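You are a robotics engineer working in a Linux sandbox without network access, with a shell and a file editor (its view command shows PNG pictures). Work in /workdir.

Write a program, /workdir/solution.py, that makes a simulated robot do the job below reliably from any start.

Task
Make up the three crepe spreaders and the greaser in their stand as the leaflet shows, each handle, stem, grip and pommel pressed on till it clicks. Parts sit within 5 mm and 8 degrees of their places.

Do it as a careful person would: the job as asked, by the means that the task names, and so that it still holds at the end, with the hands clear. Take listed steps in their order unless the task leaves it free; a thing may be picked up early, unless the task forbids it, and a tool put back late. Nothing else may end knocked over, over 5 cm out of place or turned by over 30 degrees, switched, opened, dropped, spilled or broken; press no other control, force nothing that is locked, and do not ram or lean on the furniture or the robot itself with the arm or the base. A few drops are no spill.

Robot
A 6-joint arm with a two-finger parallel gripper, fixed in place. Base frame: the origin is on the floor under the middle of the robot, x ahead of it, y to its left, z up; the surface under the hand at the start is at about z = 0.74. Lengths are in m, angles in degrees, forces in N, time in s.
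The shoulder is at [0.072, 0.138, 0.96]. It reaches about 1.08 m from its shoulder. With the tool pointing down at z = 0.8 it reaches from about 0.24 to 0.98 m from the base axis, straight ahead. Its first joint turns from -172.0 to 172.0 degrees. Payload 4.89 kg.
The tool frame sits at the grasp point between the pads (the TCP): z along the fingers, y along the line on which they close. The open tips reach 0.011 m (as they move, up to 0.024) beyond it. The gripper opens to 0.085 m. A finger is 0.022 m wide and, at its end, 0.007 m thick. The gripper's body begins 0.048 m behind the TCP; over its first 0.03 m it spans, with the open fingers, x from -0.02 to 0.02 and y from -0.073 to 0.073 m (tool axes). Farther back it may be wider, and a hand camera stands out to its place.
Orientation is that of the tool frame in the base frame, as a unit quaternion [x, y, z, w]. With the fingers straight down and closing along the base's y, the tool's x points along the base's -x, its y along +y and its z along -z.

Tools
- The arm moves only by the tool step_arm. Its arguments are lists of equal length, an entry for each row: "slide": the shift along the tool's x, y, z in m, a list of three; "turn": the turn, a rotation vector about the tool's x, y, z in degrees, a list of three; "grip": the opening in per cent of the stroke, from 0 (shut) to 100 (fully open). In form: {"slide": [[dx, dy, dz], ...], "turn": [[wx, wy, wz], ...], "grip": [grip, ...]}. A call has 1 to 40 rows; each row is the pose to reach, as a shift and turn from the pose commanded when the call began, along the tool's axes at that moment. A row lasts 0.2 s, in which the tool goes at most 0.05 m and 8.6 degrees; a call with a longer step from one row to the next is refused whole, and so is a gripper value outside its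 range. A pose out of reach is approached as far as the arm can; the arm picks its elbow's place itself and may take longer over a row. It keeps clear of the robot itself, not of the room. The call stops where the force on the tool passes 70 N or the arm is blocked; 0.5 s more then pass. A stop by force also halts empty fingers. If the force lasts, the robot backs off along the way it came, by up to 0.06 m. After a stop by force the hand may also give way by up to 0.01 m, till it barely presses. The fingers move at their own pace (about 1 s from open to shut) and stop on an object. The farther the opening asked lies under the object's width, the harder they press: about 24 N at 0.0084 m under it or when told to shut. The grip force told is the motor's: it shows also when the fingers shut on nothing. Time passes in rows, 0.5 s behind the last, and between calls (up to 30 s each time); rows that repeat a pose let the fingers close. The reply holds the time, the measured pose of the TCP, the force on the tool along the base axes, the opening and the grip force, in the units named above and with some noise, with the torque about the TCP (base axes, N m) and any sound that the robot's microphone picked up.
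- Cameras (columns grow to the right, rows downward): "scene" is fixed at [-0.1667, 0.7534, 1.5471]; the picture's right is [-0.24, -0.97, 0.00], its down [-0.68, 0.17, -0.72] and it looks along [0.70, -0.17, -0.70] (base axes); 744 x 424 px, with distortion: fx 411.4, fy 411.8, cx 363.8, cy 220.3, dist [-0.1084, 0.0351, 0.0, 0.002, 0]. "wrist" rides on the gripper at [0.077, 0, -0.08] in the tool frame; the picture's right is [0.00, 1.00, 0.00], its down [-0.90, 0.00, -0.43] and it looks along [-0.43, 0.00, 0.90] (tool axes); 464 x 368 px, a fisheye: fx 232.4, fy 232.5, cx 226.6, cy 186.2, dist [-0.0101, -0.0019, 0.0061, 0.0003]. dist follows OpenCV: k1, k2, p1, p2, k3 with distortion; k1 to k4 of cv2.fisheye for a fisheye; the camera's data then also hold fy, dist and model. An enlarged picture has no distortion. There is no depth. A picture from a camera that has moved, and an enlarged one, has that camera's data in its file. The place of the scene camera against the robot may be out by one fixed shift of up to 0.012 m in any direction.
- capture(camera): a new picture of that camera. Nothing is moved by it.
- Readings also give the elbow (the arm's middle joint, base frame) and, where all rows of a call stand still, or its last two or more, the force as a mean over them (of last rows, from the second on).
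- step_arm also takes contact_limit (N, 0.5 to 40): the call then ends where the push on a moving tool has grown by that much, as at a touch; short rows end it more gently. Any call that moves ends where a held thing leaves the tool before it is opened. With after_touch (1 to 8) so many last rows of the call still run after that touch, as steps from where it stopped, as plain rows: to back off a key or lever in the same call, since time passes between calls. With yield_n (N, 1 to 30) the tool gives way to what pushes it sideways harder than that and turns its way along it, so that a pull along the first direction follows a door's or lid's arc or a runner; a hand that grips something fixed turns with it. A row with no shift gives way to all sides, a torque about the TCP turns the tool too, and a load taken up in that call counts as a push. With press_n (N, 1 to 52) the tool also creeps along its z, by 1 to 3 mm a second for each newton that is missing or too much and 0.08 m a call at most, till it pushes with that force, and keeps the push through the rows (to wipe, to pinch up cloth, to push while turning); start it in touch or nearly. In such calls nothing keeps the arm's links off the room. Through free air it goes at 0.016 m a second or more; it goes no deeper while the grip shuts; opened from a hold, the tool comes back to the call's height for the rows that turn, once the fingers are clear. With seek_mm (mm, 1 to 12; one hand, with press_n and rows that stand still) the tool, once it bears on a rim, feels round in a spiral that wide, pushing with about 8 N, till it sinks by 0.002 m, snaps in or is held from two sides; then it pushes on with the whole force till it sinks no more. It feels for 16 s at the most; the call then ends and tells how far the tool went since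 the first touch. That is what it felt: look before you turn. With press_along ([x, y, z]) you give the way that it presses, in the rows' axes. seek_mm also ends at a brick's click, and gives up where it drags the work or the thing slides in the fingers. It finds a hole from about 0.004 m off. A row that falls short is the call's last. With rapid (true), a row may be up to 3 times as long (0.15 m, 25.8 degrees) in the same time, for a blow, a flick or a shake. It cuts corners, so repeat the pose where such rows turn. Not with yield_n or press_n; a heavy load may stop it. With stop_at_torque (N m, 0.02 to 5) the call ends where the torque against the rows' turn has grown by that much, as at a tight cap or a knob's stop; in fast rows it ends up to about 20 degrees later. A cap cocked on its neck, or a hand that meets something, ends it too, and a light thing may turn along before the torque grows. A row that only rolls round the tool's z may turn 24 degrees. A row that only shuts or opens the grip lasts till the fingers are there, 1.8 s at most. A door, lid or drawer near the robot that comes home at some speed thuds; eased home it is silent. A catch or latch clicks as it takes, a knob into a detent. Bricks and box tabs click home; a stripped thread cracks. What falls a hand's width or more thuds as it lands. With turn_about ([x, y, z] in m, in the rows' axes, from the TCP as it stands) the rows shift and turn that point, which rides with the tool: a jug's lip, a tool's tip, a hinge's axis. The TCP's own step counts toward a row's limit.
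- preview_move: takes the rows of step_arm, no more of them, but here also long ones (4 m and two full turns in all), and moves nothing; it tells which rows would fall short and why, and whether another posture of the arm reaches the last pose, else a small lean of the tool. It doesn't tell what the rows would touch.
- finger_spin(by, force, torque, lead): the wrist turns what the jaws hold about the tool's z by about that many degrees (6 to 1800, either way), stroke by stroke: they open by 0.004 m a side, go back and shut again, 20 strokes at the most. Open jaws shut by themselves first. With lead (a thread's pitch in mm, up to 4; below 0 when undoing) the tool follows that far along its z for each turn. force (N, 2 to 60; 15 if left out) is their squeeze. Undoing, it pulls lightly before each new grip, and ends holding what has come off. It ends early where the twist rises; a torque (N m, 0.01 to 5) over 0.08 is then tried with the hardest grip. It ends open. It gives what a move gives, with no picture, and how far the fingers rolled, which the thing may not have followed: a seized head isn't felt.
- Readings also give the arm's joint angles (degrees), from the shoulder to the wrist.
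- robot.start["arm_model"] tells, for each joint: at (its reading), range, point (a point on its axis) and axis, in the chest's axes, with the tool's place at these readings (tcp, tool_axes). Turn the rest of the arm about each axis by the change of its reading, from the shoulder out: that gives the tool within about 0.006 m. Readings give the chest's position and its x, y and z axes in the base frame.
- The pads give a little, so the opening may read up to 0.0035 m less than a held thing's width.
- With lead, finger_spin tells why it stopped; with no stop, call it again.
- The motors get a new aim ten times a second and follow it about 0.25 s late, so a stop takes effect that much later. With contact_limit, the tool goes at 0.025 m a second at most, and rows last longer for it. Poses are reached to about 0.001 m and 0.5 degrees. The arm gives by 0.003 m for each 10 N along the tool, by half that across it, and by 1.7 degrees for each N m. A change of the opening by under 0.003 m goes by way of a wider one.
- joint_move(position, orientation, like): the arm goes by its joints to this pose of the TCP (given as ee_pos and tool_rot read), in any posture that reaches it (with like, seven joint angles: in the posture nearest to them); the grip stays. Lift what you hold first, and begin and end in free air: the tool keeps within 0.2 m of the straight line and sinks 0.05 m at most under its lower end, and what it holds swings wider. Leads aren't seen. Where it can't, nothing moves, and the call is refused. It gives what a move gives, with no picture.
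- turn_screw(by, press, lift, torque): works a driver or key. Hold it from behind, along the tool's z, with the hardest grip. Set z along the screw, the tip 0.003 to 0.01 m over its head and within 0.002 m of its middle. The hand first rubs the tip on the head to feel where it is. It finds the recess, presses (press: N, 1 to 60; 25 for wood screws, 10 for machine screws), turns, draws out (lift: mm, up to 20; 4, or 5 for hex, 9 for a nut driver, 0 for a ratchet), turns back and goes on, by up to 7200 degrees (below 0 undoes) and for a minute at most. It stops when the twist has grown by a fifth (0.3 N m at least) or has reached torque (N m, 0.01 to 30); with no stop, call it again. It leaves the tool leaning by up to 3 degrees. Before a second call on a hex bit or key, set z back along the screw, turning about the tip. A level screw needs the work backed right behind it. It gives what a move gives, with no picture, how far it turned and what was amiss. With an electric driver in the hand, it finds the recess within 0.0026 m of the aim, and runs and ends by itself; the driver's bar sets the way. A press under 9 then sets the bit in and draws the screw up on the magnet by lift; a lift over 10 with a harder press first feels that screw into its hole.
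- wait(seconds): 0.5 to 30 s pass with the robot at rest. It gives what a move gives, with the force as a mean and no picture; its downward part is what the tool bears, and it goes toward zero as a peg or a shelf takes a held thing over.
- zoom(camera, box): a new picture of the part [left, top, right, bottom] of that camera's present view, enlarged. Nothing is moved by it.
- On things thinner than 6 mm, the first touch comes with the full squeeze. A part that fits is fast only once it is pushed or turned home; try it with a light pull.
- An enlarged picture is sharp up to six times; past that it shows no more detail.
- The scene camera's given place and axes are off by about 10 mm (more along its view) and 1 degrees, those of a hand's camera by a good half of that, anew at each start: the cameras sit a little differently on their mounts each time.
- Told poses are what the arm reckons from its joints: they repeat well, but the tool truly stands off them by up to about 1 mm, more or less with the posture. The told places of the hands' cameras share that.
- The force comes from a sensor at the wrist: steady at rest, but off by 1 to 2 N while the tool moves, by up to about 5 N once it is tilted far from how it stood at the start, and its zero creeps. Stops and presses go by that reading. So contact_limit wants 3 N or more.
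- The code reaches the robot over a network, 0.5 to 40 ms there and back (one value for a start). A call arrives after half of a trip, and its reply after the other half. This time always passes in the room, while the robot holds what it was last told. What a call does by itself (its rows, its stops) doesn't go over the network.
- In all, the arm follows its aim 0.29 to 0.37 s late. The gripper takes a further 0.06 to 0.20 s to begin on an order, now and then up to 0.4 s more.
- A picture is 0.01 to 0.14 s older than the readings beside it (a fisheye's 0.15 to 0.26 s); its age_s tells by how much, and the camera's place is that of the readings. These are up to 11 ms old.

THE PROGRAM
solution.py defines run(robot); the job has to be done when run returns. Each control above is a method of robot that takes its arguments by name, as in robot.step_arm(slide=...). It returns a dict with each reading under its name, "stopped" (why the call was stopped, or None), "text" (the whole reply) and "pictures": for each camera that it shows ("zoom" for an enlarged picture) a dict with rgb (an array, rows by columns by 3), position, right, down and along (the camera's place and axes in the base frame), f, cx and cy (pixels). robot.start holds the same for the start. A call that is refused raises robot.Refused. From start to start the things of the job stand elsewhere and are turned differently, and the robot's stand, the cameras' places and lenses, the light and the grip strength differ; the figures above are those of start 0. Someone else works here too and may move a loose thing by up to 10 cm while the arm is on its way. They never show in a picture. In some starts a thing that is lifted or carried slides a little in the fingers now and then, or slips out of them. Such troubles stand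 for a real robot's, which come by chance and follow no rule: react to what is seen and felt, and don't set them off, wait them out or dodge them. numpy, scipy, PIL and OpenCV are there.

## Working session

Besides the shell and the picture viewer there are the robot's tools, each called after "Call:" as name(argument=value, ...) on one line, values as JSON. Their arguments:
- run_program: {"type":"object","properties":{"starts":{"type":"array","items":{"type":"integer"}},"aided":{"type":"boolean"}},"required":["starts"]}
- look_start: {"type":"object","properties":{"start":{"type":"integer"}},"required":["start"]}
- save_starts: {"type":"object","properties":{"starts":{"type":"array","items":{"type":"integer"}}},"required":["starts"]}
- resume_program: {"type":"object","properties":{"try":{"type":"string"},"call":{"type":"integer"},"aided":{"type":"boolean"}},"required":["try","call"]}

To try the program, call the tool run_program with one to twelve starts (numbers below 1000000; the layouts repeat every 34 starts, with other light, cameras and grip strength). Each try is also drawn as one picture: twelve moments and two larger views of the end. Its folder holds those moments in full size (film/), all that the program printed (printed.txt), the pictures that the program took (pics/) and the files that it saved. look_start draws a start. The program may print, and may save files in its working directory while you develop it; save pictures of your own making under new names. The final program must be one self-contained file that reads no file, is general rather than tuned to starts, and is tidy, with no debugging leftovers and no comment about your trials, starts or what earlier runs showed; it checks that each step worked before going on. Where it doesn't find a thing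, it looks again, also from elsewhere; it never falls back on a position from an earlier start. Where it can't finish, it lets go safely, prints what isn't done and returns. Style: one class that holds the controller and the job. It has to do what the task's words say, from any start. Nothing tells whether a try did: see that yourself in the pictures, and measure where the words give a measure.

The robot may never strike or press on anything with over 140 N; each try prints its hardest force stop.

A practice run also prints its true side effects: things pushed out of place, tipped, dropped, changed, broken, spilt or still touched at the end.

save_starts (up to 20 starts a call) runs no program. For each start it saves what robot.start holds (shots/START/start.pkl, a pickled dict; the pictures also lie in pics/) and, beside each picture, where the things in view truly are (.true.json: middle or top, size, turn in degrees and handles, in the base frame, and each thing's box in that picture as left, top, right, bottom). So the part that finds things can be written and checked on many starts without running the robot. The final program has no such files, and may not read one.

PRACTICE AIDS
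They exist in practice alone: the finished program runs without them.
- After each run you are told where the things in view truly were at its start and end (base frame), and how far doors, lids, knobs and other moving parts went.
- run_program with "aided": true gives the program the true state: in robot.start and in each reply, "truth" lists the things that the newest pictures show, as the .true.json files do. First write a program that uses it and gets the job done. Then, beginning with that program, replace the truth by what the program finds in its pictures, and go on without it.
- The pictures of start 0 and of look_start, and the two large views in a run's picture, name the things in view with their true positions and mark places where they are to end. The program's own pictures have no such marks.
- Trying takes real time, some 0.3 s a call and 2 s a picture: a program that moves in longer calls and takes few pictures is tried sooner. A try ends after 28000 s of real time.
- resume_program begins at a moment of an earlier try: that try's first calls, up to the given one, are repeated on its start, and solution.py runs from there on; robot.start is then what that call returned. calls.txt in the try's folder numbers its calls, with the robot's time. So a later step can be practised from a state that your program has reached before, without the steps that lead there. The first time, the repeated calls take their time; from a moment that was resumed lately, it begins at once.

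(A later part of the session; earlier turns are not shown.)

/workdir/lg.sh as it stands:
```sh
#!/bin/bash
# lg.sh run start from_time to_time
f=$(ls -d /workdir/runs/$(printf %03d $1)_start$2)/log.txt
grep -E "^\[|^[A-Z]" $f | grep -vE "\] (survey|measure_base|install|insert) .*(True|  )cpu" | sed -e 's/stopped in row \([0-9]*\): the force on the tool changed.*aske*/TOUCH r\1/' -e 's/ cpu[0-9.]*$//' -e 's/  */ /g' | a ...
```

Call:
run_program(starts=[43,44,45,46,47,48,49,50], aided=true)

```text
start 43: the program ran to its end; ended at 1069 s after 677 calls; force stops 0; side effects: rz grip short is still touched; picture: runs/015_start43/film.png
truly, at the start (base frame, m): spreader stand middle [0.39, 0.564, 0.756], turned -140.0 degrees; short spreader bar middle [0.191, 0.667, 0.76], turned -36.0 degrees; medium spreader bar middle [0.322, 0.72, 0.76], turned -47.0 degrees; long spreader bar middle [0.109, 0.734, 0.76], turned -75.0 degrees; felt puck middle [0.782, 0.501, 0.754], turned 35.0 degrees; short spreader handle middle [0.735, 0.317, 0.81], turned -46.0 degrees; red grip middle [0.648, 0.258, 0.757], turned 66.0 degrees; medium spreader handle middle [0.653, 0.4, 0.822], turned -46.0 degrees; green grip middle [0.349, 0.3, 0.757], turned 8.0 degrees; long spreader handle middle [0.694, 0.359, 0.835], turned -46.0 degrees; blue grip middle [0.559, 0.399, 0.757], turned -102.0 degrees; greaser stem middle [0.778, 0.273, 0.797], turned -46.0 degrees; black pommel middle [0.468, 0.339, 0.756], turned 83.0 degrees
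truly, at the end (base frame, m): spreader stand middle [0.39, 0.564, 0.756], turned -140.0 degrees; short spreader bar middle [0.491, 0.641, 0.784], turned 40.0 degrees; medium spreader bar middle [0.428, 0.589, 0.774], turned 41.0 degrees; long spreader bar middle [0.377, 0.545, 0.774], turned 40.0 degrees; felt puck middle [0.782, 0.501, 0.754], turned 35.0 degrees; short spreader handle middle [0.532, 0.688, 0.812], turned -18.0 degrees; red grip middle [0.482, 0.633, 0.924], turned 103.0 degrees; medium spreader handle middle [0.428, 0.589, 0.854], turned -21.0 degrees; green grip middle [0.428, 0.589, 0.92], turned 131.0 degrees; long spreader handle middle [0.377, 0.545, 0.867], turned -20.0 degrees; blue grip middle [0.377, 0.545, 0.945], turned -84.0 degrees; greaser stem middle [0.778, 0.273, 0.797], turned -46.0 degrees; black pommel middle [0.468, 0.339, 0.756], turned 83.0 degrees; spreader leaflet middle [0.475, 0.887, 0.873], turned -43.0 degrees; drilled block middle [0.716, 0.336, 0.758], turned -46.0 degrees
The green grip slipped out of the fingers.
DEV patience
real 1613 cpu 33 views 191

start 44: the program ran to its end; ended at 1297 s after 529 calls; force stops 0; side effects: none; picture: runs/015_start44/film.png
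truly, at the start (base frame, m): spreader stand middle [0.513, 0.502, 0.756], turned -46.0 degrees; short spreader bar middle [0.37, 0.342, 0.76], turned -134.0 degrees; medium spreader bar middle [0.209, 0.562, 0.76], turned -89.0 degrees; long spreader bar middle [0.133, 0.761, 0.76], turned -58.0 degrees; felt puck middle [0.505, 0.227, 0.754], turned -152.0 degrees; short spreader handle middle [0.717, 0.256, 0.81], turned -55.0 degrees; red grip middle [0.611, 0.18, 0.757], turned 55.0 degrees; medium spreader handle middle [0.65, 0.352, 0.822], turned -55.0 degrees; green grip middle [0.716, 0.132, 0.757], turned 68.0 degrees; long spreader handle middle [0.684, 0.304, 0.835], turned -55.0 degrees; blue grip middle [0.783, 0.481, 0.757], turned 94.0 degrees; greaser stem middle [0.752, 0.206, 0.797], turned -55.0 degrees; black pommel middle [0.421, 0.177, 0.756], turned -8.0 degrees
truly, at the end (base frame, m): spreader stand middle [0.513, 0.502, 0.756], turned -46.0 degrees; short spreader bar middle [0.44, 0.586, 0.774], turned -46.0 degrees; medium spreader bar middle [0.486, 0.538, 0.774], turned -46.0 degrees; long spreader bar middle [0.532, 0.49, 0.774], turned -46.0 degrees; felt puck middle [0.586, 0.435, 0.775], turned -158.0 degrees; short spreader handle middle [0.44, 0.587, 0.842], turned 29.0 degrees; red grip middle [0.441, 0.587, 0.895], turned 137.0 degrees; medium spreader handle middle [0.487, 0.539, 0.855], turned -68.0 degrees; green grip middle [0.487, 0.539, 0.92], turned 108.0 degrees; long spreader handle middle [0.532, 0.49, 0.867], turned -34.0 degrees; blue grip middle [0.532, 0.49, 0.945], turned 108.0 degrees; greaser stem middle [0.75, 0.442, 0.758], turned 31.0 degrees; black pommel middle [0.421, 0.177, 0.756], turned -8.0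 degrees; drilled block middle [0.702, 0.278, 0.758], turned -55.0 degrees
The long bar slipped out of the fingers.
The short handle slipped out of the fingers.
The green grip slipped out of the fingers.
The greaser stem slipped out of the fingers.
DEV patience
real 1570 cpu 133 views 192

start 45: the program ran to its end; ended at 975 s after 447 calls; force stops 0; side effects: none; picture: runs/015_start45/film.png
truly, at the start (base frame, m): spreader stand middle [0.543, 0.437, 0.756], turned 40.0 degrees; short spreader bar middle [0.282, 0.53, 0.76], turned -52.0 degrees; medium spreader bar middle [0.257, 0.616, 0.76], turned -26.0 degrees; long spreader bar middle [0.294, 0.782, 0.76], turned -33.0 degrees; felt puck middle [0.79, 0.047, 0.754], turned -40.0 degrees; short spreader handle middle [0.827, 0.189, 0.81], turned -46.0 degrees; red grip middle [0.56, 0.227, 0.757], turned -45.0 degrees; medium spreader handle middle [0.747, 0.272, 0.822], turned -46.0 degrees; green grip middle [0.902, 0.411, 0.757], turned 157.0 degrees; long spreader handle middle [0.787, 0.231, 0.835], turned -46.0 degrees; blue grip middle [0.699, 0.161, 0.757], turned -159.0 degrees; greaser stem middle [0.87, 0.144, 0.797], turned -46.0 degrees; black pommel middle [0.615, 0.13, 0.756], turned 159.0 degrees
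truly, at the end (base frame, m): spreader stand middle [0.543, 0.437, 0.756], turned 40.0 degrees; short spreader bar middle [0.453, 0.37, 0.774], turned -140.0 degrees; medium spreader bar middle [0.504, 0.413, 0.774], turned -140.0 degrees; long spreader bar middle [0.557, 0.455, 0.774], turned -140.0 degrees; felt puck middle [0.615, 0.505, 0.775], turned -30.0 degrees; short spreader handle middle [0.453, 0.37, 0.842], turned -9.0 degrees; red grip middle [0.453, 0.37, 0.895], turned -21.0 degrees; medium spreader handle middle [0.504, 0.413, 0.854], turned -27.0 degrees; green grip middle [0.504, 0.413, 0.92], turned 175.0 degrees; long spreader handle middle [0.557, 0.456, 0.867], turned -20.0 degrees; blue grip middle [0.557, 0.456, 0.945], turned 26.0 degrees; greaser stem middle [0.615, 0.505, 0.81], turned 16.0 degrees; black pommel middle [0.615, 0.505, 0.848], turned 22.0 degrees
The long bar slipped out of the fingers.
The blue grip slipped out of the fingers.
The blue grip slipped out of the fingers.
The greaser stem slipped out of the fingers.
The black pommel slipped out of the fingers.
The spreaders and the greaser are made up.
real 1336 cpu 72 views 159

start 46: the program ran to its end; ended at 461 s after 235 calls; force stops 0; side effects: none; picture: runs/015_start46/film.png
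truly, at the start (base frame, m): spreader stand middle [0.514, 0.433, 0.756], turned 36.0 degrees; short spreader bar middle [0.404, 0.57, 0.76], turned 152.0 degrees; medium spreader bar middle [0.198, 0.693, 0.76], turned 142.0 degrees; long spreader bar middle [0.351, 0.654, 0.76], turned 116.0 degrees; felt puck middle [0.63, 0.276, 0.754], turned 127.0 degrees; short spreader handle middle [0.868, 0.319, 0.81], turned -46.0 degrees; red grip middle [0.711, 0.251, 0.757], turned 25.0 degrees; medium spreader handle middle [0.787, 0.402, 0.822], turned -46.0 degrees; green grip middle [0.556, 0.225, 0.757], turned -125.0 degrees; long spreader handle middle [0.828, 0.361, 0.835], turned -46.0 degrees; blue grip middle [0.856, 0.096, 0.757], turned -140.0 degrees; greaser stem middle [0.911, 0.274, 0.797], turned -46.0 degrees; black pommel middle [0.808, 0.203, 0.756], turned 179.0 degrees
truly, at the end (base frame, m): spreader stand middle [0.514, 0.433, 0.756], turned 36.0 degrees; short spreader bar middle [0.42, 0.372, 0.774], turned 36.0 degrees; medium spreader bar middle [0.474, 0.411, 0.774], turned 36.0 degrees; long spreader bar middle [0.528, 0.451, 0.774], turned 36.0 degrees; felt puck middle [0.63, 0.276, 0.754], turned 127.0 degrees; short spreader handle middle [0.793, 0.245, 0.747], turned -132.0 degrees; red grip middle [0.711, 0.251, 0.757], turned 25.0 degrees; medium spreader handle middle [0.474, 0.411, 0.854], turned -50.0 degrees; green grip middle [0.556, 0.225, 0.757], turned -125.0 degrees; long spreader handle middle [0.528, 0.451, 0.867], turned -31.0 degrees; blue grip middle [0.856, 0.096, 0.757], turned -140.0 degrees; greaser stem middle [0.911, 0.274, 0.797], turned -46.0 degrees; black pommel middle [0.806, 0.202, 0.756], turned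 -178.0 degrees; drilled block middle [0.85, 0.338, 0.758], turned -46.0 degrees
The medium bar slipped out of the fingers.
The short handle slipped out of the fingers.
Traceback (most recent call last):
  File "solution.py", line 1602, in fetch
    plan, rest = self.choose_move(part)
                 ~~~~~~~~~~~~~~~~^^^^^^
  File "solution.py", line 1753, in g
    _log(name, *[x.name for x in a if hasattr(x, 'name')], show(self, r, a) if show else (r if isinstance(r, (bool, np.bool_, str)) else ''), f'cpu{_time.process_time()-t:.1f}')
                                                           ~~~~^^^^^^^^^^^^
  File "solution.py", line 1758, in <lambda>
    _wrap('choose_move', lambda s, r, a: f'cost {r[0].cost:.1f} w{r[0].width} pick {_pose(r[0].pick)} put {_pose(r[0].put)} ' + (f'REST {r[1][0] and r[1][0].name} {r[1][1][2,:3]}' if r[1] else ''))
                                                 ^^^^^^^^^
AttributeError: 'NoneType' object has no attribute 'cost'

real 682 cpu 39 views 87

start 47: the program ran to its end; ended at 439 s after 237 calls; force stops 0; side effects: none; picture: runs/015_start47/film.png
truly, at the start (base frame, m): spreader stand middle [0.552, 0.419, 0.756], turned 35.0 degrees; short spreader bar middle [0.449, 0.706, 0.76], turned 103.0 degrees; medium spreader bar middle [0.29, 0.478, 0.76], turned -139.0 degrees; long spreader bar middle [0.203, 0.7, 0.76], turned -168.0 degrees; felt puck middle [0.64, 0.219, 0.754], turned -91.0 degrees; short spreader handle middle [0.798, 0.221, 0.81], turned -58.0 degrees; red grip middle [0.771, 0.071, 0.757], turned 104.0 degrees; medium spreader handle middle [0.737, 0.32, 0.822], turned -58.0 degrees; green grip middle [0.929, 0.502, 0.757], turned -171.0 degrees; long spreader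 handle middle [0.768, 0.271, 0.835], turned -58.0 degrees; blue grip middle [0.915, 0.133, 0.757], turned 34.0 degrees; greaser stem middle [0.831, 0.169, 0.797], turned -58.0 degrees; black pommel middle [0.699, 0.133, 0.756], turned 47.0 degrees
truly, at the end (base frame, m): spreader stand middle [0.552, 0.419, 0.756], turned 35.0 degrees; short spreader bar middle [0.457, 0.36, 0.774], turned 35.0 degrees; medium spreader bar middle [0.511, 0.399, 0.774], turned 35.0 degrees; long spreader bar middle [0.566, 0.437, 0.774], turned 35.0 degrees; felt puck middle [0.64, 0.219, 0.754], turned -91.0 degrees; short spreader handle middle [0.523, 0.367, 0.8], turned 113.0 degrees; red grip middle [0.771, 0.071, 0.757], turned 104.0 degrees; medium spreader handle middle [0.511, 0.399, 0.854], turned -47.0 degrees; green grip middle [0.929, 0.502, 0.757], turned -171.0 degrees; long spreader handle middle [0.566, 0.437, 0.867], turned -41.0 degrees; blue grip middle [0.915, 0.133, 0.757], turned 34.0 degrees; greaser stem middle [0.831, 0.169, 0.797], turned -58.0 degrees; black pommel middle [0.699, 0.133, 0.756], turned 47.0 degrees
The medium bar slipped out of the fingers.
Traceback (most recent call last):
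  File "solution.py", line 1602, in fetch
    plan, rest = self.choose_move(part)
                 ~~~~~~~~~~~~~~~~^^^^^^
  File "solution.py", line 1753, in g
    _log(name, *[x.name for x in a if hasattr(x, 'name')], show(self, r, a) if show else (r if isinstance(r, (bool, np.bool_, str)) else ''), f'cpu{_time.process_time()-t:.1f}')
                                                           ~~~~^^^^^^^^^^^^
  File "solution.py", line 1758, in <lambda>
    _wrap('choose_move', lambda s, r, a: f'cost {r[0].cost:.1f} w{r[0].width} pick {_pose(r[0].pick)} put {_pose(r[0].put)} ' + (f'REST {r[1][0] and r[1][0].name} {r[1][1][2,:3]}' if r[1] else ''))
                                                 ^^^^^^^^^
AttributeError: 'NoneType' object has no attribute 'cost'

real 690 cpu 27 views 78

start 48: the program ran to its end; ended at 1111 s after 558 calls; force stops 0; side effects: none; picture: runs/015_start48/film.png
truly, at the start (base frame, m): spreader stand middle [0.551, 0.495, 0.756], turned -45.0 degrees; short spreader bar middle [0.381, 0.755, 0.76], turned -81.0 degrees; medium spreader bar middle [0.403, 0.671, 0.76], turned -46.0 degrees; long spreader bar middle [0.227, 0.769, 0.76], turned -145.0 degrees; felt puck middle [0.379, 0.384, 0.754], turned 171.0 degrees; short spreader handle middle [0.828, 0.288, 0.81], turned -34.0 degrees; red grip middle [0.674, 0.206, 0.757], turned 152.0 degrees; medium spreader handle middle [0.732, 0.353, 0.822], turned -34.0 degrees; green grip middle [0.667, 0.287, 0.757], turned -85.0 degrees; long spreader handle middle [0.78, 0.32, 0.835], turned -34.0 degrees; blue grip middle [0.74, 0.545, 0.757], turned 70.0 degrees; greaser stem middle [0.879, 0.253, 0.797], turned -34.0 degrees; black pommel middle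 [0.701, 0.158, 0.756], turned -171.0 degrees
truly, at the end (base frame, m): spreader stand middle [0.551, 0.495, 0.756], turned -45.0 degrees; short spreader bar middle [0.476, 0.578, 0.774], turned -45.0 degrees; medium spreader bar middle [0.523, 0.531, 0.774], turned -45.0 degrees; long spreader bar middle [0.57, 0.483, 0.774], turned 135.0 degrees; felt puck middle [0.626, 0.43, 0.775], turned 141.0 degrees; short spreader handle middle [0.476, 0.578, 0.842], turned 50.0 degrees; red grip middle [0.476, 0.578, 0.895], turned 174.0 degrees; medium spreader handle middle [0.523, 0.531, 0.854], turned -37.0 degrees; green grip middle [0.523, 0.531, 0.92], turned -100.0 degrees; long spreader handle middle [0.571, 0.483, 0.867], turned -15.0 degrees; blue grip middle [0.571, 0.483, 0.945], turned 70.0 degrees; greaser stem middle [0.626, 0.43, 0.81], turned -38.0 degrees; black pommel middle [0.856, 0.073, 0.756], turned 44.0 degrees
The short handle slipped out of the fingers.
The black pommel slipped out of the fingers.
Stopped: the black pommel would not go into its place.
Not in place: black pommel.
real 1607 cpu 201 views 169

start 49: the program ran to its end; ended at 799 s after 396 calls; force stops 0; side effects: none; picture: runs/015_start49/film.png
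truly, at the start (base frame, m): spreader stand middle [0.55, 0.582, 0.756], turned -58.0 degrees; short spreader bar middle [0.454, 0.798, 0.76], turned -60.0 degrees; medium spreader bar middle [0.28, 0.654, 0.76], turned -35.0 degrees; long spreader bar middle [0.203, 0.717, 0.76], turned -60.0 degrees; felt puck middle [0.722, 0.171, 0.754], turned 154.0 degrees; short spreader handle middle [0.83, 0.353, 0.81], turned -46.0 degrees; red grip middle [0.957, 0.327, 0.757], turned 74.0 degrees; medium spreader handle middle [0.749, 0.436, 0.822], turned -46.0 degrees; green grip middle [0.688, 0.26, 0.757], turned -149.0 degrees; long spreader handle middle [0.789, 0.394, 0.835], turned -46.0 degrees; blue grip middle [0.418, 0.399, 0.757], turned -99.0 degrees; greaser stem middle [0.873, 0.308, 0.797], turned -46.0 degrees; black pommel middle [0.626, 0.355, 0.756], turned 107.0 degrees
truly, at the end (base frame, m): spreader stand middle [0.55, 0.582, 0.756], turned -58.0 degrees; short spreader bar middle [0.496, 0.679, 0.774], turned -58.0 degrees; medium spreader bar middle [0.532, 0.623, 0.774], turned -58.0 degrees; long spreader bar middle [0.566, 0.566, 0.774], turned -58.0 degrees; felt puck middle [0.607, 0.502, 0.775], turned -126.0 degrees; short spreader handle middle [0.496, 0.679, 0.842], turned 9.0 degrees; red grip middle [0.496, 0.679, 0.895], turned 120.0 degrees; medium spreader handle middle [0.532, 0.623, 0.854], turned 1.0 degrees; green grip middle [0.532, 0.623, 0.92], turned -71.0 degrees; long spreader handle middle [0.566, 0.566, 0.867], turned -29.0 degrees; blue grip middle [0.567, 0.566, 0.945], turned -97.0 degrees; greaser stem middle [0.607, 0.502, 0.81], turned 72.0 degrees; black pommel middle [0.607, 0.502, 0.848], turned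 71.0 degrees
The short bar slipped out of the fingers.
The green grip slipped out of the fingers.
The felt puck slipped out of the fingers.
The greaser stem slipped out of the fingers.
The spreaders and the greaser are made up.
real 1118 cpu 55 views 134

start 50: the program ran to its end; ended at 1356 s after 597 calls; force stops 0; side effects: rz handle short on the floor; picture: runs/015_start50/film.png
truly, at the start (base frame, m): spreader stand middle [0.609, 0.284, 0.756], turned 134.0 degrees; short spreader bar middle [0.376, 0.708, 0.76], turned -98.0 degrees; medium spreader bar middle [0.375, 0.403, 0.76], turned -41.0 degrees; long spreader bar middle [0.563, 0.595, 0.76], turned -137.0 degrees; felt puck middle [0.779, 0.103, 0.754], turned -103.0 degrees; short spreader handle middle [0.895, 0.229, 0.81], turned -45.0 degrees; red grip middle [0.682, 0.45, 0.757], turned -158.0 degrees; medium spreader handle middle [0.813, 0.311, 0.822], turned -45.0 degrees; green grip middle [0.909, 0.102, 0.757], turned -30.0 degrees; long spreader handle middle [0.854, 0.27, 0.835], turned -45.0 degrees; blue grip middle [0.921, 0.3, 0.757], turned -111.0 degrees; greaser stem middle [0.939, 0.185, 0.797], turned -45.0 degrees; black pommel middle [0.955, 0.067, 0.756], turned -91.0 degrees
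truly, at the end (base frame, m): spreader stand middle [0.609, 0.284, 0.756], turned 134.0 degrees; short spreader bar middle [0.682, 0.199, 0.774], turned -46.0 degrees; medium spreader bar middle [0.635, 0.247, 0.774], turned -46.0 degrees; long spreader bar middle [0.588, 0.296, 0.774], turned -46.0 degrees; felt puck middle [0.779, 0.103, 0.754], turned -103.0 degrees; red grip middle [0.682, 0.45, 0.757], turned -158.0 degrees; medium spreader handle middle [0.636, 0.247, 0.854], turned -36.0 degrees; green grip middle [0.909, 0.102, 0.757], turned -30.0 degrees; long spreader handle middle [0.589, 0.296, 0.868], turned -118.0 degrees; blue grip middle [0.921, 0.3, 0.757], turned -111.0 degrees; greaser stem middle [0.939, 0.185, 0.797], turned -45.0 degrees; black pommel middle [0.955, 0.067, 0.756], turned -91.0 degrees; spreader leaflet middle [0.697, 0.734, 0.873], turned -39.0 degrees
The medium bar slipped out of the fingers.
The long handle slipped out of the fingers.
The long handle slipped out of the fingers.
The long handle slipped out of the fingers.
The short handle slipped out of the fingers.
DEV patience
real 1619 cpu 115 views 209
```

```bash
cd /workdir; ./lg.sh 15 43 | awk '/green grip slipped/{f=1} f' | grep -v "] v[0-9]* fit" | head -70
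```

```text
[382s c226] SAY The green grip slipped out of the fingers.
[390s c227] TRUTH LET GO green grip [328. 296. 751.] [23. 23. 34.]
[422s c240] STUDY v74 green grip [328.11 295.25 750.71] up [ 1. -0. 0.] on None err [ 0.11 -0.75 -0.29]
[422s c240] survey 
[422s c240] survey 
[422s c240] choose_move green grip cost 15.8 w0.023 pick [329.1 295.5 767.3] y-167.9 l157.5 put [421.1 604.2 918.2] y-64.9 l112.5 
[443s c246] pick green grip True
[443s c247] gauge_hold True hold [-8.41 0.33 21.21] axis [ 52.88 0.03 -22.07]
[454s c250] gauge_hold True hold [-8.2 0.33 21.09] axis [ 52.69 0.16 -22.51]
[454s c251] measure_base green grip True
[465s c257] [421.1 603.5 917.7] y-64.3 l112.9 F [2.3, -3.6, -1.7] w 0.022 TOUCH r22 snap
[465s c257] press green grip True off [ 0.04 -0.21 -0.62]
[465s c257] insert green grip True
[469s c259] TRUTH LET GO green grip [428. 589. 920.] [23. 23. 34.]
[469s c259] survey 
[469s c259] confirm green grip True
[469s c259] survey 
[469s c259] survey 
[469s c259] choose_move red grip cost 0.1 w0.023 pick [647. 257.1 769.9] y-165.0 l180.0 put [482.6 633.2 908.3] y-131.1 l180.0 
[488s c267] pick red grip True
[488s c268] gauge_hold True hold [-0.77 0.37 30.86] axis [ 0.28 -0.04 -57.3 ]
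[493s c270] gauge_hold True hold [-0.79 0.41 30.89] axis [ 0.37 -0.06 -57.3 ]
[493s c272] measure_base red grip True
[502s c276] press red grip False off [-0.19 0.03 -5.98]
[506s c279] gauge_hold True hold [-0.78 0.42 30.86] axis [ 0.42 -0.1 -57.3 ]
[506s c281] measure_base red grip True
[518s c288] press red grip False off [-0.36 -0.36 -5.38]
[523s c291] gauge_hold True hold [-0.74 0.41 30.75] axis [ 0.55 -0.08 -57.3 ]
[523s c293] measure_base red grip True
[535s c300] press red grip False off [ 0.31 0.16 -5.75]
[540s c303] gauge_hold True hold [-0.74 0.41 30.74] axis [ 0.59 -0.09 -57.3 ]
[540s c305] measure_base red grip True
[552s c312] press red grip False off [-0.33 -0.16 -5.66]
[556s c315] gauge_hold True hold [-0.7 0.41 30.64] axis [ 0.72 -0.07 -57.3 ]
[556s c317] measure_base red grip True
[569s c324] press red grip False off [-0.02 0.51 -6.42]
[573s c327] gauge_hold True hold [-0.71 0.41 30.66] axis [ 0.71 -0.09 -57.3 ]
[573s c329] measure_base red grip True
[586s c336] press red grip False off [-0.35 -0.03 -5.68]
[590s c339] gauge_hold True hold [-0.7 0.41 30.63] axis [ 0.73 -0.07 -57.3 ]
[590s c341] measure_base red grip True
[602s c348] press red grip False off [-0.39 -0.21 -5.02]
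[607s c351] gauge_hold True hold [-0.69 0.42 30.59] axis [ 0.84 -0.08 -57.29]
[607s c353] measure_base red grip True
[619s c360] press red grip False off [-0.04 -0.27 -6.16]
[624s c363] gauge_hold True hold [-0.66 0.41 30.51] axis [ 0.92 -0.07 -57.29]
[624s c365] measure_base red grip True
[636s c372] press red grip False off [ 0.01 0.06 -5.34]
[639s c373] insert red grip False
[643s c375] gauge_hold True hold [-0.64 0.38 30.45] axis [ 0.95 -0. -57.29]
[647s c377] [664.5 597.3 769.8] y-142.7 l178.9 F [0.5, 0.4, 0.7] w 0.0228 TOUCH r10 
[651s c379] TRUTH LET GO red grip [664. 598. 757.] [23. 23. 34.]
[651s c379] set_down True
[651s c379] put_aside 
[651s c379] survey 
[651s c379] survey 
[651s c379] choose_move red grip cost 0.1 w0.023 pick [664.5 597.6 769.9] y-142.8 l180.0 put [483.4 634.4 907.8] y-130.9 l180.0 
[664s c389] pick red grip True
[664s c390] gauge_hold True hold [-0.9 0.37 30.17] axis [ 0.53 0.01 -57.3 ]
[667s c392] gauge_hold True hold [-0.91 0.4 30.19] axis [ 0.62 -0. -57.3 ]
[667s c394] measure_base red grip True
[680s c401] press red grip False off [-0.3 -0.43 -5.29]
[684s c404] gauge_hold True hold [-0.91 0.38 30.18] axis [ 0.74 -0.03 -57.3 ]
[684s c406] measure_base red grip True
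[696s c413] press red grip False off [-0.45 -0.11 -5.19]
[701s c416] gauge_hold True hold [-0.88 0.38 30.09] axis [ 0.9 -0.01 -57.29]
[701s c418] measure_base red grip True
[713s c425] press red grip False off [-0.26 -0.15 -4.99]
[718s c428] gauge_hold True hold [-0.85 0.38 30. ] axis [ 1.02 -0.02 -57.29]
[718s c430] measure_base red grip True
```

View /workdir/runs/015_start43/film.png

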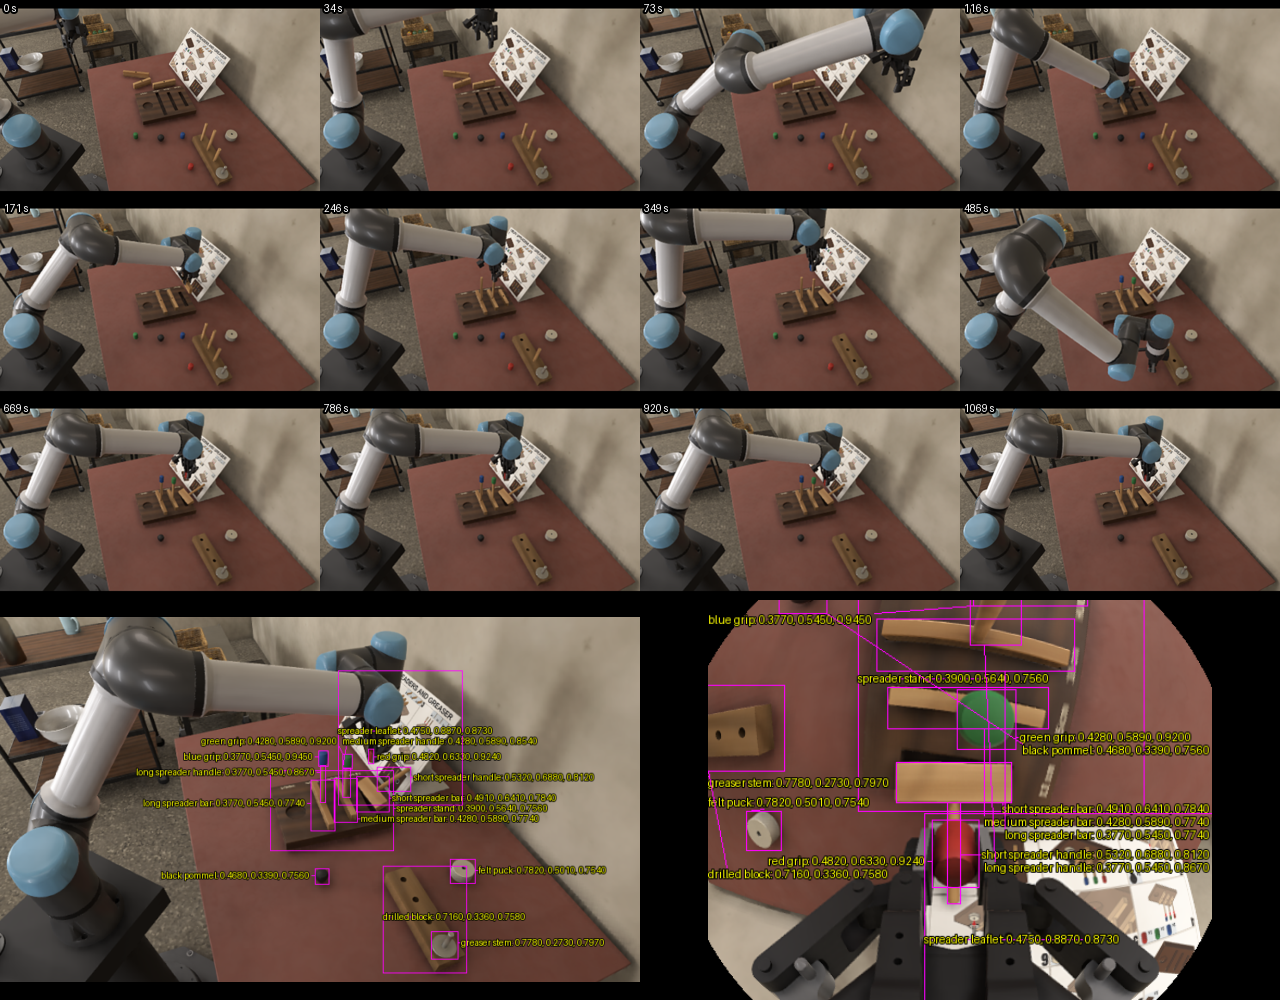

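```bash
cd /workdir && ./lg.sh 15 43 240 382
```

```text
[240s c131] v52 fit medium handle 0.99/86 [440.9 604.7 812.9] y-19.8 l0.3 d[0.18 0.01 0.04] a0.5 err[-0.41 -0.55 -0.57]
[240s c131] gauge_hold True hold [ 0.07 -0. 145.89] axis [ 0.12 0.17 -57.3 ]
[240s c132] v53 fit medium bar 1.00/128 [428.2 589.4 753.5] y-49.6 l0.0 d[1.21 0.68 0.02] a0.1 err[ 0.16 -0.58 -0.51]
[240s c132] measure_base medium handle True
[248s c138] [429.2 589.4 934.6] y-131.9 l179.7 F [-0.2, 0.3, -0.5] w 0.0128 TOUCH r8 
[251s c139] [429.4 590.1 930.1] y-131.8 l179.9 F [0.1, 0.3, -0.6] w 0.0128 TOUCH r9 
[254s c140] [428.2 589.3 923.1] y-132.4 l179.6 F [1.0, 0.0, 14.7] w 0.0128 snap
[254s c140] press medium handle True off [-0.53 -0.1 -2.27]
[254s c140] insert medium handle True
[258s c142] TRUTH LET GO medium handle [428. 589. 854.] [ 13. 13. 149.]
[258s c142] survey 
[258s c142] confirm medium handle True
[258s c142] survey 
[258s c142] survey 
[258s c142] choose_move short handle cost 0.5 w0.013 pick [734.3 316.1 869.5] y-165.9 l179.8 put [478.4 631.5 901.5] y-132.0 l180.0 
[264s c145] v55 fit short handle 0.99/182 [733.6 316.7 747.5] y-45.9 l0.6 d[0.1 0.84 0.08] a0.4 err[-0.78 -0.12 -0.46]
[270s c148] pick short handle True
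[270s c149] v56 fit short handle 1.00/63 [733.2 316.3 797.8] y-45.9 l0.7 d[-0.23 -0.52 0.1 ] a0.1 err[-0.11 -0.44 -0.16]
[270s c149] gauge_hold True hold [ 0.69 0.69 121.82] axis [ -0.29 -0.15 -57.3 ]
[275s c151] v57 fit short handle 0.98/124 [492.2 647.4 813.6] y-12.3 l0.7 d[0.54 0.14 0.06] a0.8 err[-0.09 -0.31 -0.36]
[275s c151] gauge_hold True hold [ -0.54 0.72 121.61] axis [ 0.4 -0.19 -57.3 ]
[275s c152] v58 fit short bar 1.00/131 [479.3 631.5 753.6] y-49.5 l0.0 d[ 0.92 -0.02 0.06] a0.0 err[ 0.31 -0.54 -0.43]
[275s c152] measure_base short handle True
[281s c157] TRUTH SLID short handle [-0.13 1.02 4.59]
[281s c157] [480.2 630.8 918.6] y-132.1 l179.3 F [-0.1, 0.5, 0.1] w 0.0128 DEV DROP 
[283s c158] [480. 631.1 915.5] y-132.1 l179.3 F [0.0, 0.8, -0.1] w 0.0128 TOUCH r6 
[285s c159] [480. 631.8 911.6] y-132.1 l179.4 F [0.1, 0.7, 0.2] w 0.0128 TOUCH r8 
[285s c159] press short handle False off [ 0.25 0.32 10.42]
[287s c160] TRUTH MOVED short bar [479. 632. 774.] [479. 633. 798.]
[288s c161] TRUTH MOVED short bar [479. 633. 798.] [492. 647. 798.]
[288s c162] v59 fit short handle 0.66/125 [492. 646. 813.2] y-12.0 l0.3 d[-0.41 -0.31 -0.06] a0.1 err[ 0.2 -1.14 5.23]
[288s c162] v59 fit short handle 0.84/128 [492.8 646.9 809.6] y-12.0 l1.2 d[-0.49 -0.35 -3.65] a1.1 err[ 0.13 -1.19 1.64]
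[288s c162] v59 fit short handle 0.84/130 [492.9 647. 809. ] y-12.0 l1.0 d[-0.24 -0.09 3.73] a0.9 err[ 0.38 -0.92 1.02]
[288s c162] v59 fit short handle 0.67/116 [491.1 645. 820. ] y-12.0 l1.2 d[-0.45 -0.38 -1.3 ] a1.3 err[ 0.16 -1.21 11.99]
[288s c162] v59 fit short handle 0.84/129 [492.8 646.9 809.6] y-12.0 l1.1 d[-0.46 -0.33 -3.7 ] a1.1 err[ 0.15 -1.16 1.58]
[288s c162] v59 fit short handle 0.74/125 [495.4 649.9 797.8] y-12.0 l3.7 d[0.31 0.57 0.43] a3.7 err[ 0.92 -0.26 -10.28]
[288s c162] v59 fit short handle 0.65/111 [489.8 643.6 825.4] y-12.1 l3.2 d[-0.25 -0.2 -3.94] a3.3 err[ 0.36 -1.03 17.34]
[288s c162] gauge_hold True hold [ -1.11 0.89 125.28] axis [ 1.46 -0.26 -57.28]
[288s c163] v60 fit short bar 0.34/130 [477.9 630.3 753.6] y-49.8 l0.0 d[-1.44 -1.17 -0. ] a0.3 err[-14.13 -16.71 -24.43]
[288s c163] v60 fit short bar 0.36/130 [480. 627.8 753.6] y-49.7 l0.0 d[ 0.64 -3.65 -0. ] a0.2 err[-12.04 -19.19 -24.44]
[288s c164] v61 fit stand 0.62/48 [389.2 563.3 739.4] y-139.8 l0.0 d[-0.12 -0.1 -0. ] a0.3 err[-0.8 -0.75 -0.56]
[288s c164] measure_base short handle True
[290s c165] TRUTH MOVED short bar [492. 647. 798.] [479. 630. 798.]
[291s c166] TRUTH MOVED short bar [479. 630. 798.] [479. 632. 785.]
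[296s c170] [480. 632.5 920.1] y-132.1 l178.5 F [-2.3, 2.5, 2.9] w 0.0132 TOUCH r5 
[298s c171] [481.2 631.4 918.1] y-132.1 l178.4 F [-0.5, 0.6, -1.1] w 0.0128 TOUCH r6 
[298s c171] press short handle False off [ 0.03 -0.85 13.26]
[300s c172] TRUTH MOVED short bar [480. 632. 780.] [480. 632. 801.]
[301s c173] TRUTH MOVED short bar [480. 632. 801.] [493. 646. 800.]
[301s c174] v62 fit short handle 0.83/133 [493.8 645.7 812.8] y-12.5 l0.4 d[ 0.23 0.7 -0.4 ] a0.5 err[-0.19 -0.71 0.84]
[301s c174] v62 fit short handle 0.86/131 [494.9 646.9 814.1] y-12.5 l1.6 d[0.39 0.87 0.86] a1.8 err[-0.03 -0.54 2.09]
[301s c174] v62 fit short handle 0.63/142 [493.6 645.5 805.6] y-12.5 l0.3 d[0.22 0.75 0.4 ] a0.3 err[-0.2 -0.66 -6.36]
[301s c174] v62 fit short handle 0.68/121 [493.2 645.1 821.3] y-12.5 l0.6 d[0.26 0.68 0.03] a0.3 err[-0.16 -0.73 9.26]
[301s c174] v62 fit short handle 0.86/131 [494.8 646.8 814.4] y-12.5 l1.6 d[0.28 0.76 1.13] a1.8 err[-0.14 -0.65 2.37]
[301s c174] v62 fit short handle 0.70/141 [494.9 647. 799.2] y-12.5 l1.4 d[0.55 1.14 1.98] a1.6 err[ 0.13 -0.27 -12.78]
[301s c174] v62 fit short handle 0.67/115 [492. 643.9 826.5] y-12.5 l2.2 d[ 0.31 0.69 -2.82] a1.9 err[-0.11 -0.72 14.42]
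[301s c174] gauge_hold True hold [ -2.15 1.27 125.56] axis [ 1.86 -0.42 -57.27]
[301s c175] v63 fit short bar 0.22/130 [478.6 630.6 753.6] y-50.7 l0.0 d[-0.91 -0.35 -0.01] a0.9 err[-14.38 -15.44 -26.44]
[301s c175] v63 fit short bar 0.26/130 [480.4 628.4 753.6] y-50.7 l0.0 d[ 0.85 -2.51 -0. ] a0.9 err[-12.62 -17.6 -26.44]
[301s c176] v64 fit stand 0.64/47 [389.2 563.2 739.4] y-139.8 l0.0 d[-0.03 -0.03 0. ] a0.0 err[-0.83 -0.78 -0.56]
[301s c176] measure_base short handle True
[303s c177] TRUTH MOVED short bar [493. 646. 800.] [481. 635. 800.]
[304s c178] TRUTH MOVED short bar [481. 635. 800.] [480. 633. 791.]
[305s c179] TRUTH SLID short handle [ 0.71 -0.79 -5.24]
[311s c182] TRUTH MOVED short bar [480. 632. 791.] [479. 632. 785.]
[311s c182] TRUTH SLID short handle [ 1.48 0.27 -18.87]
[311s c182] [482. 635. 899.4] y-132.4 l178.2 F [-1.1, 3.2, 1.1] w 0.0128 TOUCH r15 
[312s c183] press short handle False off [-0.12 -0.06 -4.84]
[314s c184] TRUTH MOVED short bar [479. 632. 786.] [483. 628. 823.]
[316s c185] TRUTH MOVED short bar [483. 628. 823.] [492. 644. 825.]
[316s c186] v65 fit short handle 0.43/128 [492.2 643.8 813.6] y-12.0 l0.6 d[-0.96 -1.23 0.02] a0.3 err[ 0.01 -0.61 -23.36]
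[316s c186] v65 fit short handle 0.59/117 [495.5 647.3 816.9] y-12.0 l3.4 d[-0.41 -0.59 3.17] a3.3 err[ 0.56 0.03 -20.2 ]
[316s c186] v65 fit short handle 0.43/147 [489.4 640.5 804.5] y-12.1 l2.9 d[-1.92 -2.39 -1.23] a2.9 err[ -0.95 -1.77 -32.6 ]
[316s c186] v65 fit short handle 0.65/101 [494.9 647.1 829.2] y-12.0 l3.1 d[-0.62 -0.62 7.46] a3.1 err[ 0.35 0. -7.91]
[316s c186] v65 fit short handle 0.48/123 [486. 637.2 820.7] y-12.3 l7.7 d[-1.72 -1.98 6.55] a7.7 err[ -0.75 -1.36 -16.82]
[316s c186] v65 fit short handle 0.44/147 [490.5 641.6 798.9] y-12.0 l1.9 d[-1.59 -2.12 1.27] a1.9 err[ -0.62 -1.5 -38.1 ]
[316s c186] v65 fit short handle 0.61/95 [494.7 646.8 833.5] y-12.0 l3.6 d[-1.25 -1.27 3.78] a3.5 err[-0.28 -0.65 -3.59]
[316s c186] gauge_hold False hold [ -2.15 1.27 125.56] axis [ 1.86 -0.42 -57.27]
[316s c187] v66 fit short bar 0.00/130 [479.4 631. 753.6] y-49.7 l0.0 d[0. 0. 0.] a0.0 err[-12.56 -13.04 -51.43]
[316s c187] v66 fit short bar 0.63/130 [482.6 633.2 753.6] y-48.6 l0.0 d[3.16 2.21 0. ] a1.1 err[ -9.4 -10.83 -51.43]
[316s c187] measure_base short handle True
[317s c188] TRUTH MOVED short bar [492. 644. 825.] [480. 629. 825.]
[318s c189] TRUTH MOVED short bar [480. 629. 825.] [479. 630. 808.]
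[325s c193] TRUTH MOVED short bar [480. 628. 807.] [480. 629. 792.]
[325s c193] [482.5 631.7 906.2] y-132.1 l178.0 F [-0.1, 0.2, 0.0] w 0.0124 TOUCH r14 
[327s c194] [482.7 632.2 905.7] y-132.6 l178.2 F [0.5, 0.4, 0.7] w 0.0124 TOUCH r5 
[329s c195] [481.9 632.3 900.9] y-132.3 l178.1 F [-0.2, -0.7, 12.1] w 0.0124 snap
[329s c195] press short handle True off [-0.23 0.16 -4.25]
[329s c195] insert short handle True
[332s c196] TRUTH MOVED short bar [480. 629. 792.] [491. 641. 784.]
[332s c196] TRUTH SLID short handle [-79.7 0.73 46.12]
[334s c197] TRUTH LET GO short handle [532. 688. 812.] [ 13. 13. 124.]
[334s c197] survey 
[334s c197] confirm short handle True
[334s c197] survey 
[334s c197] survey 
[334s c197] choose_move blue grip cost 0.1 w0.023 pick [558.6 398.4 769.9] y-150.0 l180.0 put [376.8 545.1 958.1] y-132.3 l180.0 
[338s c200] v68 fit blue grip 1.00/220 [559.4 398.8 739.1] y-0.0 l0.1 d[ 0.82 0.31 -0.09] a0.1 err[ 0.39 -0.25 -1.14]
[345s c203] pick blue grip True
[345s c204] v69 fit blue grip 1.00/117 [559.4 399.7 789. ] y0.0 l0.4 d[ 0.24 0.92 -0.32] a0.3 err[ 0.34 -0.43 -1.26]
[345s c204] gauge_hold True hold [-1.14 0.34 31. ] axis [ 0.37 0.17 -57.3 ]
[349s c206] v70 fit blue grip 0.98/117 [ 427. 556. 1003.1] y17.4 l0.1 d[ 0.31 -0. -0.12] a0.2 err[ 1.01 -0.02 -1.17]
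[349s c206] gauge_hold True hold [-1.22 0.33 31.12] axis [ 0.47 0.14 -57.3 ]
[349s c207] v71 fit long handle 1.00/144 [377.1 544.8 779.5] y-49.8 l0.2 d[0.38 0.02 0.08] a0.2 err[ 0.18 0.13 -0.49]
[349s c207] measure_base blue grip True
[361s c213] [378. 544.3 958. ] y-132.1 l179.4 F [-0.1, 0.5, 0.6] w 0.0228 TOUCH r22 snap
[361s c213] press blue grip True off [ 1.09 -0.09 -0.64]
[361s c213] insert blue grip True
[364s c215] TRUTH LET GO blue grip [378. 545. 945.] [23. 23. 34.]
[364s c215] survey 
[364s c215] confirm blue grip True
[364s c215] survey 
[364s c215] survey 
[364s c215] choose_move green grip cost 0.1 w0.023 pick [348. 300.3 769.9] y-150.0 l179.9 put [428.1 589.1 933.2] y-132.4 l180.0 
[369s c218] v73 fit green grip 1.00/220 [349.3 300. 739. ] y0.0 l0.1 d[ 1.31 -0.26 -0.13] a0.2 err[ 0.26 0.01 -1.21]
[382s c226] [348.6 299.5 810.9] y-149.9 l179.9 F [-0.3, 0.4, -0.5] w 0.0 DEV DROP 
[382s c226] SAY The green grip slipped out of the fingers.
```

```bash
cd /workdir && ./lg.sh 15 44 | awk '/greaser stem slipped/{f=1} f' | grep -v "\] survey" | cut -c1-140 | head -60
```

```text
[697s c353] SAY The greaser stem slipped out of the fingers.
[706s c354] TRUTH LET GO greaser stem [750. 442. 758.] [52. 52. 74.]
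[736s c366] STUDY v125 greaser stem [586.59 436.65 809.88] up [0. 0. 1.] on felt puck err [-163.41 -5.35 51.88]
[761s c371] push greaser stem False
[761s c371] forget greaser stem 
[761s c371] confirm greaser stem False
[800s c384] STUDY v131 greaser stem [586.59 436.65 809.88] up [0. 0. 1.] on felt puck err [-163.41 -5.35 51.88]
[800s c384] choose_move greaser stem cost 1.1 w0.012 pick [586.6 436.6 838.9] y-173.6 l180.0 put [586.6 436.6 838.9] y-173.6 l180.0 
[815s c387] v138 fit greaser stem 0.13/222 [585.4 436.4 772.9] y-46.1 l0.8 d[-0.77 -0.51 -0.01] a0.8 err[-164.19 -5.86 51.87]
[815s c387] v138 fit greaser stem 0.24/256 [585.9 436.8 773. ] y-46.1 l0.9 d[-1.08 -0.3 0.12] a0.9 err[-164.49 -5.65 52.01]
[815s c387] forget greaser stem 
[815s c387] pick greaser stem False
[855s c400] STUDY v139 greaser stem [586.59 436.65 809.88] up [0. 0. 1.] on felt puck err [-163.41 -5.35 51.88]
[883s c408] push greaser stem False
[883s c408] forget greaser stem 
[883s c408] confirm greaser stem False
[922s c421] STUDY v145 greaser stem [586.59 436.65 809.88] up [0. 0. 1.] on felt puck err [-163.41 -5.35 51.88]
[922s c421] choose_move greaser stem cost 1.1 w0.012 pick [586.6 436.6 838.9] y-173.6 l180.0 put [586.6 436.6 838.9] y-173.6 l180.0 
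[936s c424] v152 fit greaser stem 0.47/169 [585.9 437.3 773. ] y-46.0 l6.2 d[ 0.79 -3.05 -0.12] a6.2 err[-162.63 -8.4 51.76]
[936s c424] v152 fit greaser stem 0.35/161 [585.6 434.8 772.9] y-46.0 l5.2 d[-1.19 1.46 -0.14] a5.2 err[-164.61 -3.9 51.74]
[936s c424] forget greaser stem 
[936s c424] pick greaser stem False
[976s c437] STUDY v153 greaser stem [586.59 436.65 809.88] up [0. 0. 1.] on felt puck err [-163.41 -5.35 51.88]
[1005s c445] push greaser stem False
[1005s c445] forget greaser stem 
[1005s c445] confirm greaser stem False
[1044s c458] STUDY v159 greaser stem [586.59 436.65 809.88] up [0. 0. 1.] on felt puck err [-163.41 -5.35 51.88]
[1044s c458] choose_move greaser stem cost 1.1 w0.012 pick [586.6 436.6 838.9] y-173.6 l180.0 put [586.6 436.6 838.9] y-173.6 l180.0 
[1058s c461] v166 fit greaser stem 0.13/222 [585.6 436.4 772.9] y-46.1 l0.8 d[-0.57 -0.46 -0.01] a0.8 err[-163.98 -5.81 51.87]
[1058s c461] v166 fit greaser stem 0.20/225 [585.2 438. 772.9] y-46.1 l3.8 d[-0.39 -0.93 -0.06] a3.8 err[-163.81 -6.29 51.82]
[1058s c461] forget greaser stem 
[1058s c461] pick greaser stem False
[1097s c474] STUDY v167 greaser stem [586.59 436.65 809.88] up [0. 0. 1.] on felt puck err [-163.41 -5.35 51.88]
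[1123s c480] push greaser stem False
[1123s c480] forget greaser stem 
[1123s c480] confirm greaser stem False
[1161s c493] STUDY v173 greaser stem [586.59 436.65 809.88] up [0. 0. 1.] on felt puck err [-163.41 -5.35 51.88]
[1161s c493] choose_move greaser stem cost 1.1 w0.012 pick [586.6 436.6 838.9] y-173.6 l180.0 put [586.6 436.6 838.9] y-173.6 l180.0 
[1178s c496] v180 fit greaser stem 0.13/222 [585.7 436.1 772.9] y-46.1 l1.2 d[-1.03 0.24 0.01] a1.2 err[-164.45 -5.12 51.89]
[1178s c496] v180 fit greaser stem 0.46/171 [585.8 437.6 773. ] y-46.0 l6.6 d[ 0.93 -2.99 -0.15] a6.6 err[-162.49 -8.35 51.73]
[1178s c496] forget greaser stem 
[1178s c496] pick greaser stem False
[1217s c509] STUDY v181 greaser stem [586.59 436.65 809.88] up [0. 0. 1.] on felt puck err [-163.41 -5.35 51.88]
[1242s c515] push greaser stem False
[1242s c515] forget greaser stem 
[1242s c515] confirm greaser stem False
[1280s c528] STUDY v187 greaser stem [586.59 436.65 809.88] up [0. 0. 1.] on felt puck err [-163.41 -5.35 51.88]
[1280s c528] choose_move greaser stem cost 1.1 w0.012 pick [586.6 436.6 838.9] y-173.6 l180.0 put [586.6 436.6 838.9] y-173.6 l180.0 
[1297s c529] SAY DEV patience
[1297s c529] SAY real 1570 cpu 133 views 192
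```

```bash
cd /workdir && ./lg.sh 15 48 | awk '/black pommel slipped/{f=1} f' | grep -v "\] survey" | cut -c1-140 | head -36
```

```text
[612s c359] SAY The black pommel slipped out of the fingers.
[621s c360] TRUTH LET GO black pommel [621. 50. 756.] [34. 34. 33.]
[652s c372] STUDY v116 black pommel [621.89 49.37 756.68] up [ 0. -0. -1.] on None err [ 0.89 -0.63 0.68]
[652s c372] choose_move black pommel cost 11.8 w0.033 pick [628.1 48. 767.4] y167.9 l135.0 put [763.5 62.8 767.4] y177.7 l135.0 REST None [-
[684s c376] v123 fit black pommel 0.87/220 [622.1 49.6 773. ] y-27.1 l180.0 d[0.19 0.19 0. ] a0.0 err[ 1.08 -0.44 0.69]
[690s c379] pick black pommel True
[690s c380] v124 fit black pommel 0.55/172 [621.3 49.3 825.2] y-27.1 l179.9 d[ 0.27 -0.61 1.57] a0.1 err[ 1.25 -0.75 1.85]
[690s c380] v124 fit black pommel 0.44/205 [619.2 50.1 812.6] y-27.2 l173.9 d[ -3.51 0.62 -10.94] a6.1 err[ -2.53 0.48 -10.66]
[690s c380] v124 fit black pommel 0.55/205 [620. 50. 810.7] y-27.2 l171.9 d[-3.18 0.65 -4.82] a8.0 err[ -2.2 0.5 -12.53]
[690s c380] v124 fit black pommel 0.56/171 [622.2 49.1 826.1] y-27.1 l177.7 d[ 0.55 -0.66 -5.48] a2.2 err[ 1.53 -0.81 2.81]
[690s c380] v124 fit black pommel 0.14/180 [620.9 49.8 822.4] y-27.2 l174.7 d[-1.55 0.21 -1.14] a5.3 err[-0.57 0.07 -0.85]
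[690s c380] v124 fit black pommel 0.47/208 [617.9 50.5 808.7] y-27.1 l176.8 d[-4. 0.8 1.11] a3.2 err[ -3.02 0.66 -14.6 ]
[690s c380] v124 fit black pommel 0.56/170 [623.2 48.8 827.1] y-27.1 l174.9 d[ 0.82 -0.71 -12.51] a5.0 err[ 1.81 -0.86 3.78]
[690s c380] gauge_hold False hold [8.73 0.27 0.64] axis [-40.6 0.24 40.43]
[693s c382] v125 fit black pommel 0.59/172 [757.5 62.7 824.3] y-17.6 l179.7 d[ 0.27 -0.58 1.31] a0.1 err[ 1.45 -0.23 0.91]
[693s c382] v125 fit black pommel 0.60/172 [757.9 62.7 824.7] y-17.6 l179.0 d[ 0.41 -0.59 1.75] a0.8 err[ 1.59 -0.24 1.36]
[693s c382] v125 fit black pommel 0.44/207 [753.9 63.5 809.2] y-17.6 l176.9 d[-4.13 0.25 -5.75] a2.9 err[ -2.95 0.6 -14.14]
[693s c382] v125 fit black pommel 0.61/171 [758.7 62.6 825.3] y-17.6 l176.9 d[ 0.6 -0.59 -5.63] a2.9 err[ 1.77 -0.25 1.98]
[693s c382] v125 fit black pommel 0.20/180 [757.9 62.7 821.1] y-17.7 l174.5 d[-0.82 -0.45 -1.77] a5.4 err[ 0.35 -0.11 -2.17]
[693s c382] v125 fit black pommel 0.50/212 [754.2 63.2 806.2] y-17.7 l174.8 d[-4.46 -0. -0.72] a5.0 err[ -3.28 0.34 -17.12]
[693s c382] v125 fit black pommel 0.61/170 [759.5 62.6 826. ] y-17.7 l174.8 d[ 0.81 -0.6 -12.85] a5.0 err[ 1.99 -0.26 2.76]
[693s c382] gauge_hold False hold [8.73 0.27 0.64] axis [-40.6 0.24 40.43]
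[699s c385] [763.8 62.3 767.1] y177.3 l134.6 F [1.1, 1.0, 0.2] w 0.034 TOUCH r10 
[702s c387] TRUTH LET GO black pommel [756. 62. 756.] [34. 34. 33.]
[702s c387] set_down True
[702s c387] choose_move black pommel cost 11.9 w0.033 pick [763.5 62.8 767.4] y177.7 l135.0 put [859.7 66.5 767.4] y117.7 l135.0 REST None [
[716s c390] v127 fit black pommel 0.85/220 [757.1 62.1 773.1] y-17.3 l180.0 d[-0.08 -1.04 0.05] a0.0 err[1.08 0.05 0.73]
[724s c394] pick black pommel True
[724s c395] v128 fit black pommel 0.60/172 [756.8 61.8 824.3] y-17.3 l179.9 d[ 0.43 -0.55 1.16] a0.1 err[ 0.8 -0.2 0.99]
[724s c395] v128 fit black pommel 0.48/203 [756.8 62. 815.7] y-17.5 l171.6 d[-1.98 -0.27 -7.29] a8.3 err[-1.6 0.08 -7.46]
[724s c395] v128 fit black pommel 0.45/209 [753.7 62.3 810. ] y-17.4 l176.6 d[-3.67 0.01 -5.16] a3.3 err[ -3.29 0.36 -13.33]
[724s c395] v128 fit black pommel 0.61/170 [757.5 61.8 825.2] y-17.3 l178.5 d[ 0.69 -0.56 -5.93] a1.5 err[ 1.07 -0.21 1.9 ]
[724s c395] v128 fit black pommel 0.41/176 [757.5 61.8 824.8] y-17.3 l178.2 d[ 0.59 -0.56 1.61] a1.7 err[ 0.97 -0.21 1.45]
[724s c395] v128 fit black pommel 0.50/214 [753.8 62.3 806. ] y-17.4 l174.8 d[-4.07 -0.02 -1.09] a5.2 err[ -3.69 0.33 -17.26]
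[724s c395] v128 fit black pommel 0.60/169 [758.2 61.7 826. ] y-17.4 l176.9 d[ 0.9 -0.56 -13.19] a3.1 err[ 1.27 -0.21 2.64]
[724s c395] gauge_hold False hold [8.64 0.23 0.43] axis [-40.36 -0.04 40.67]
```

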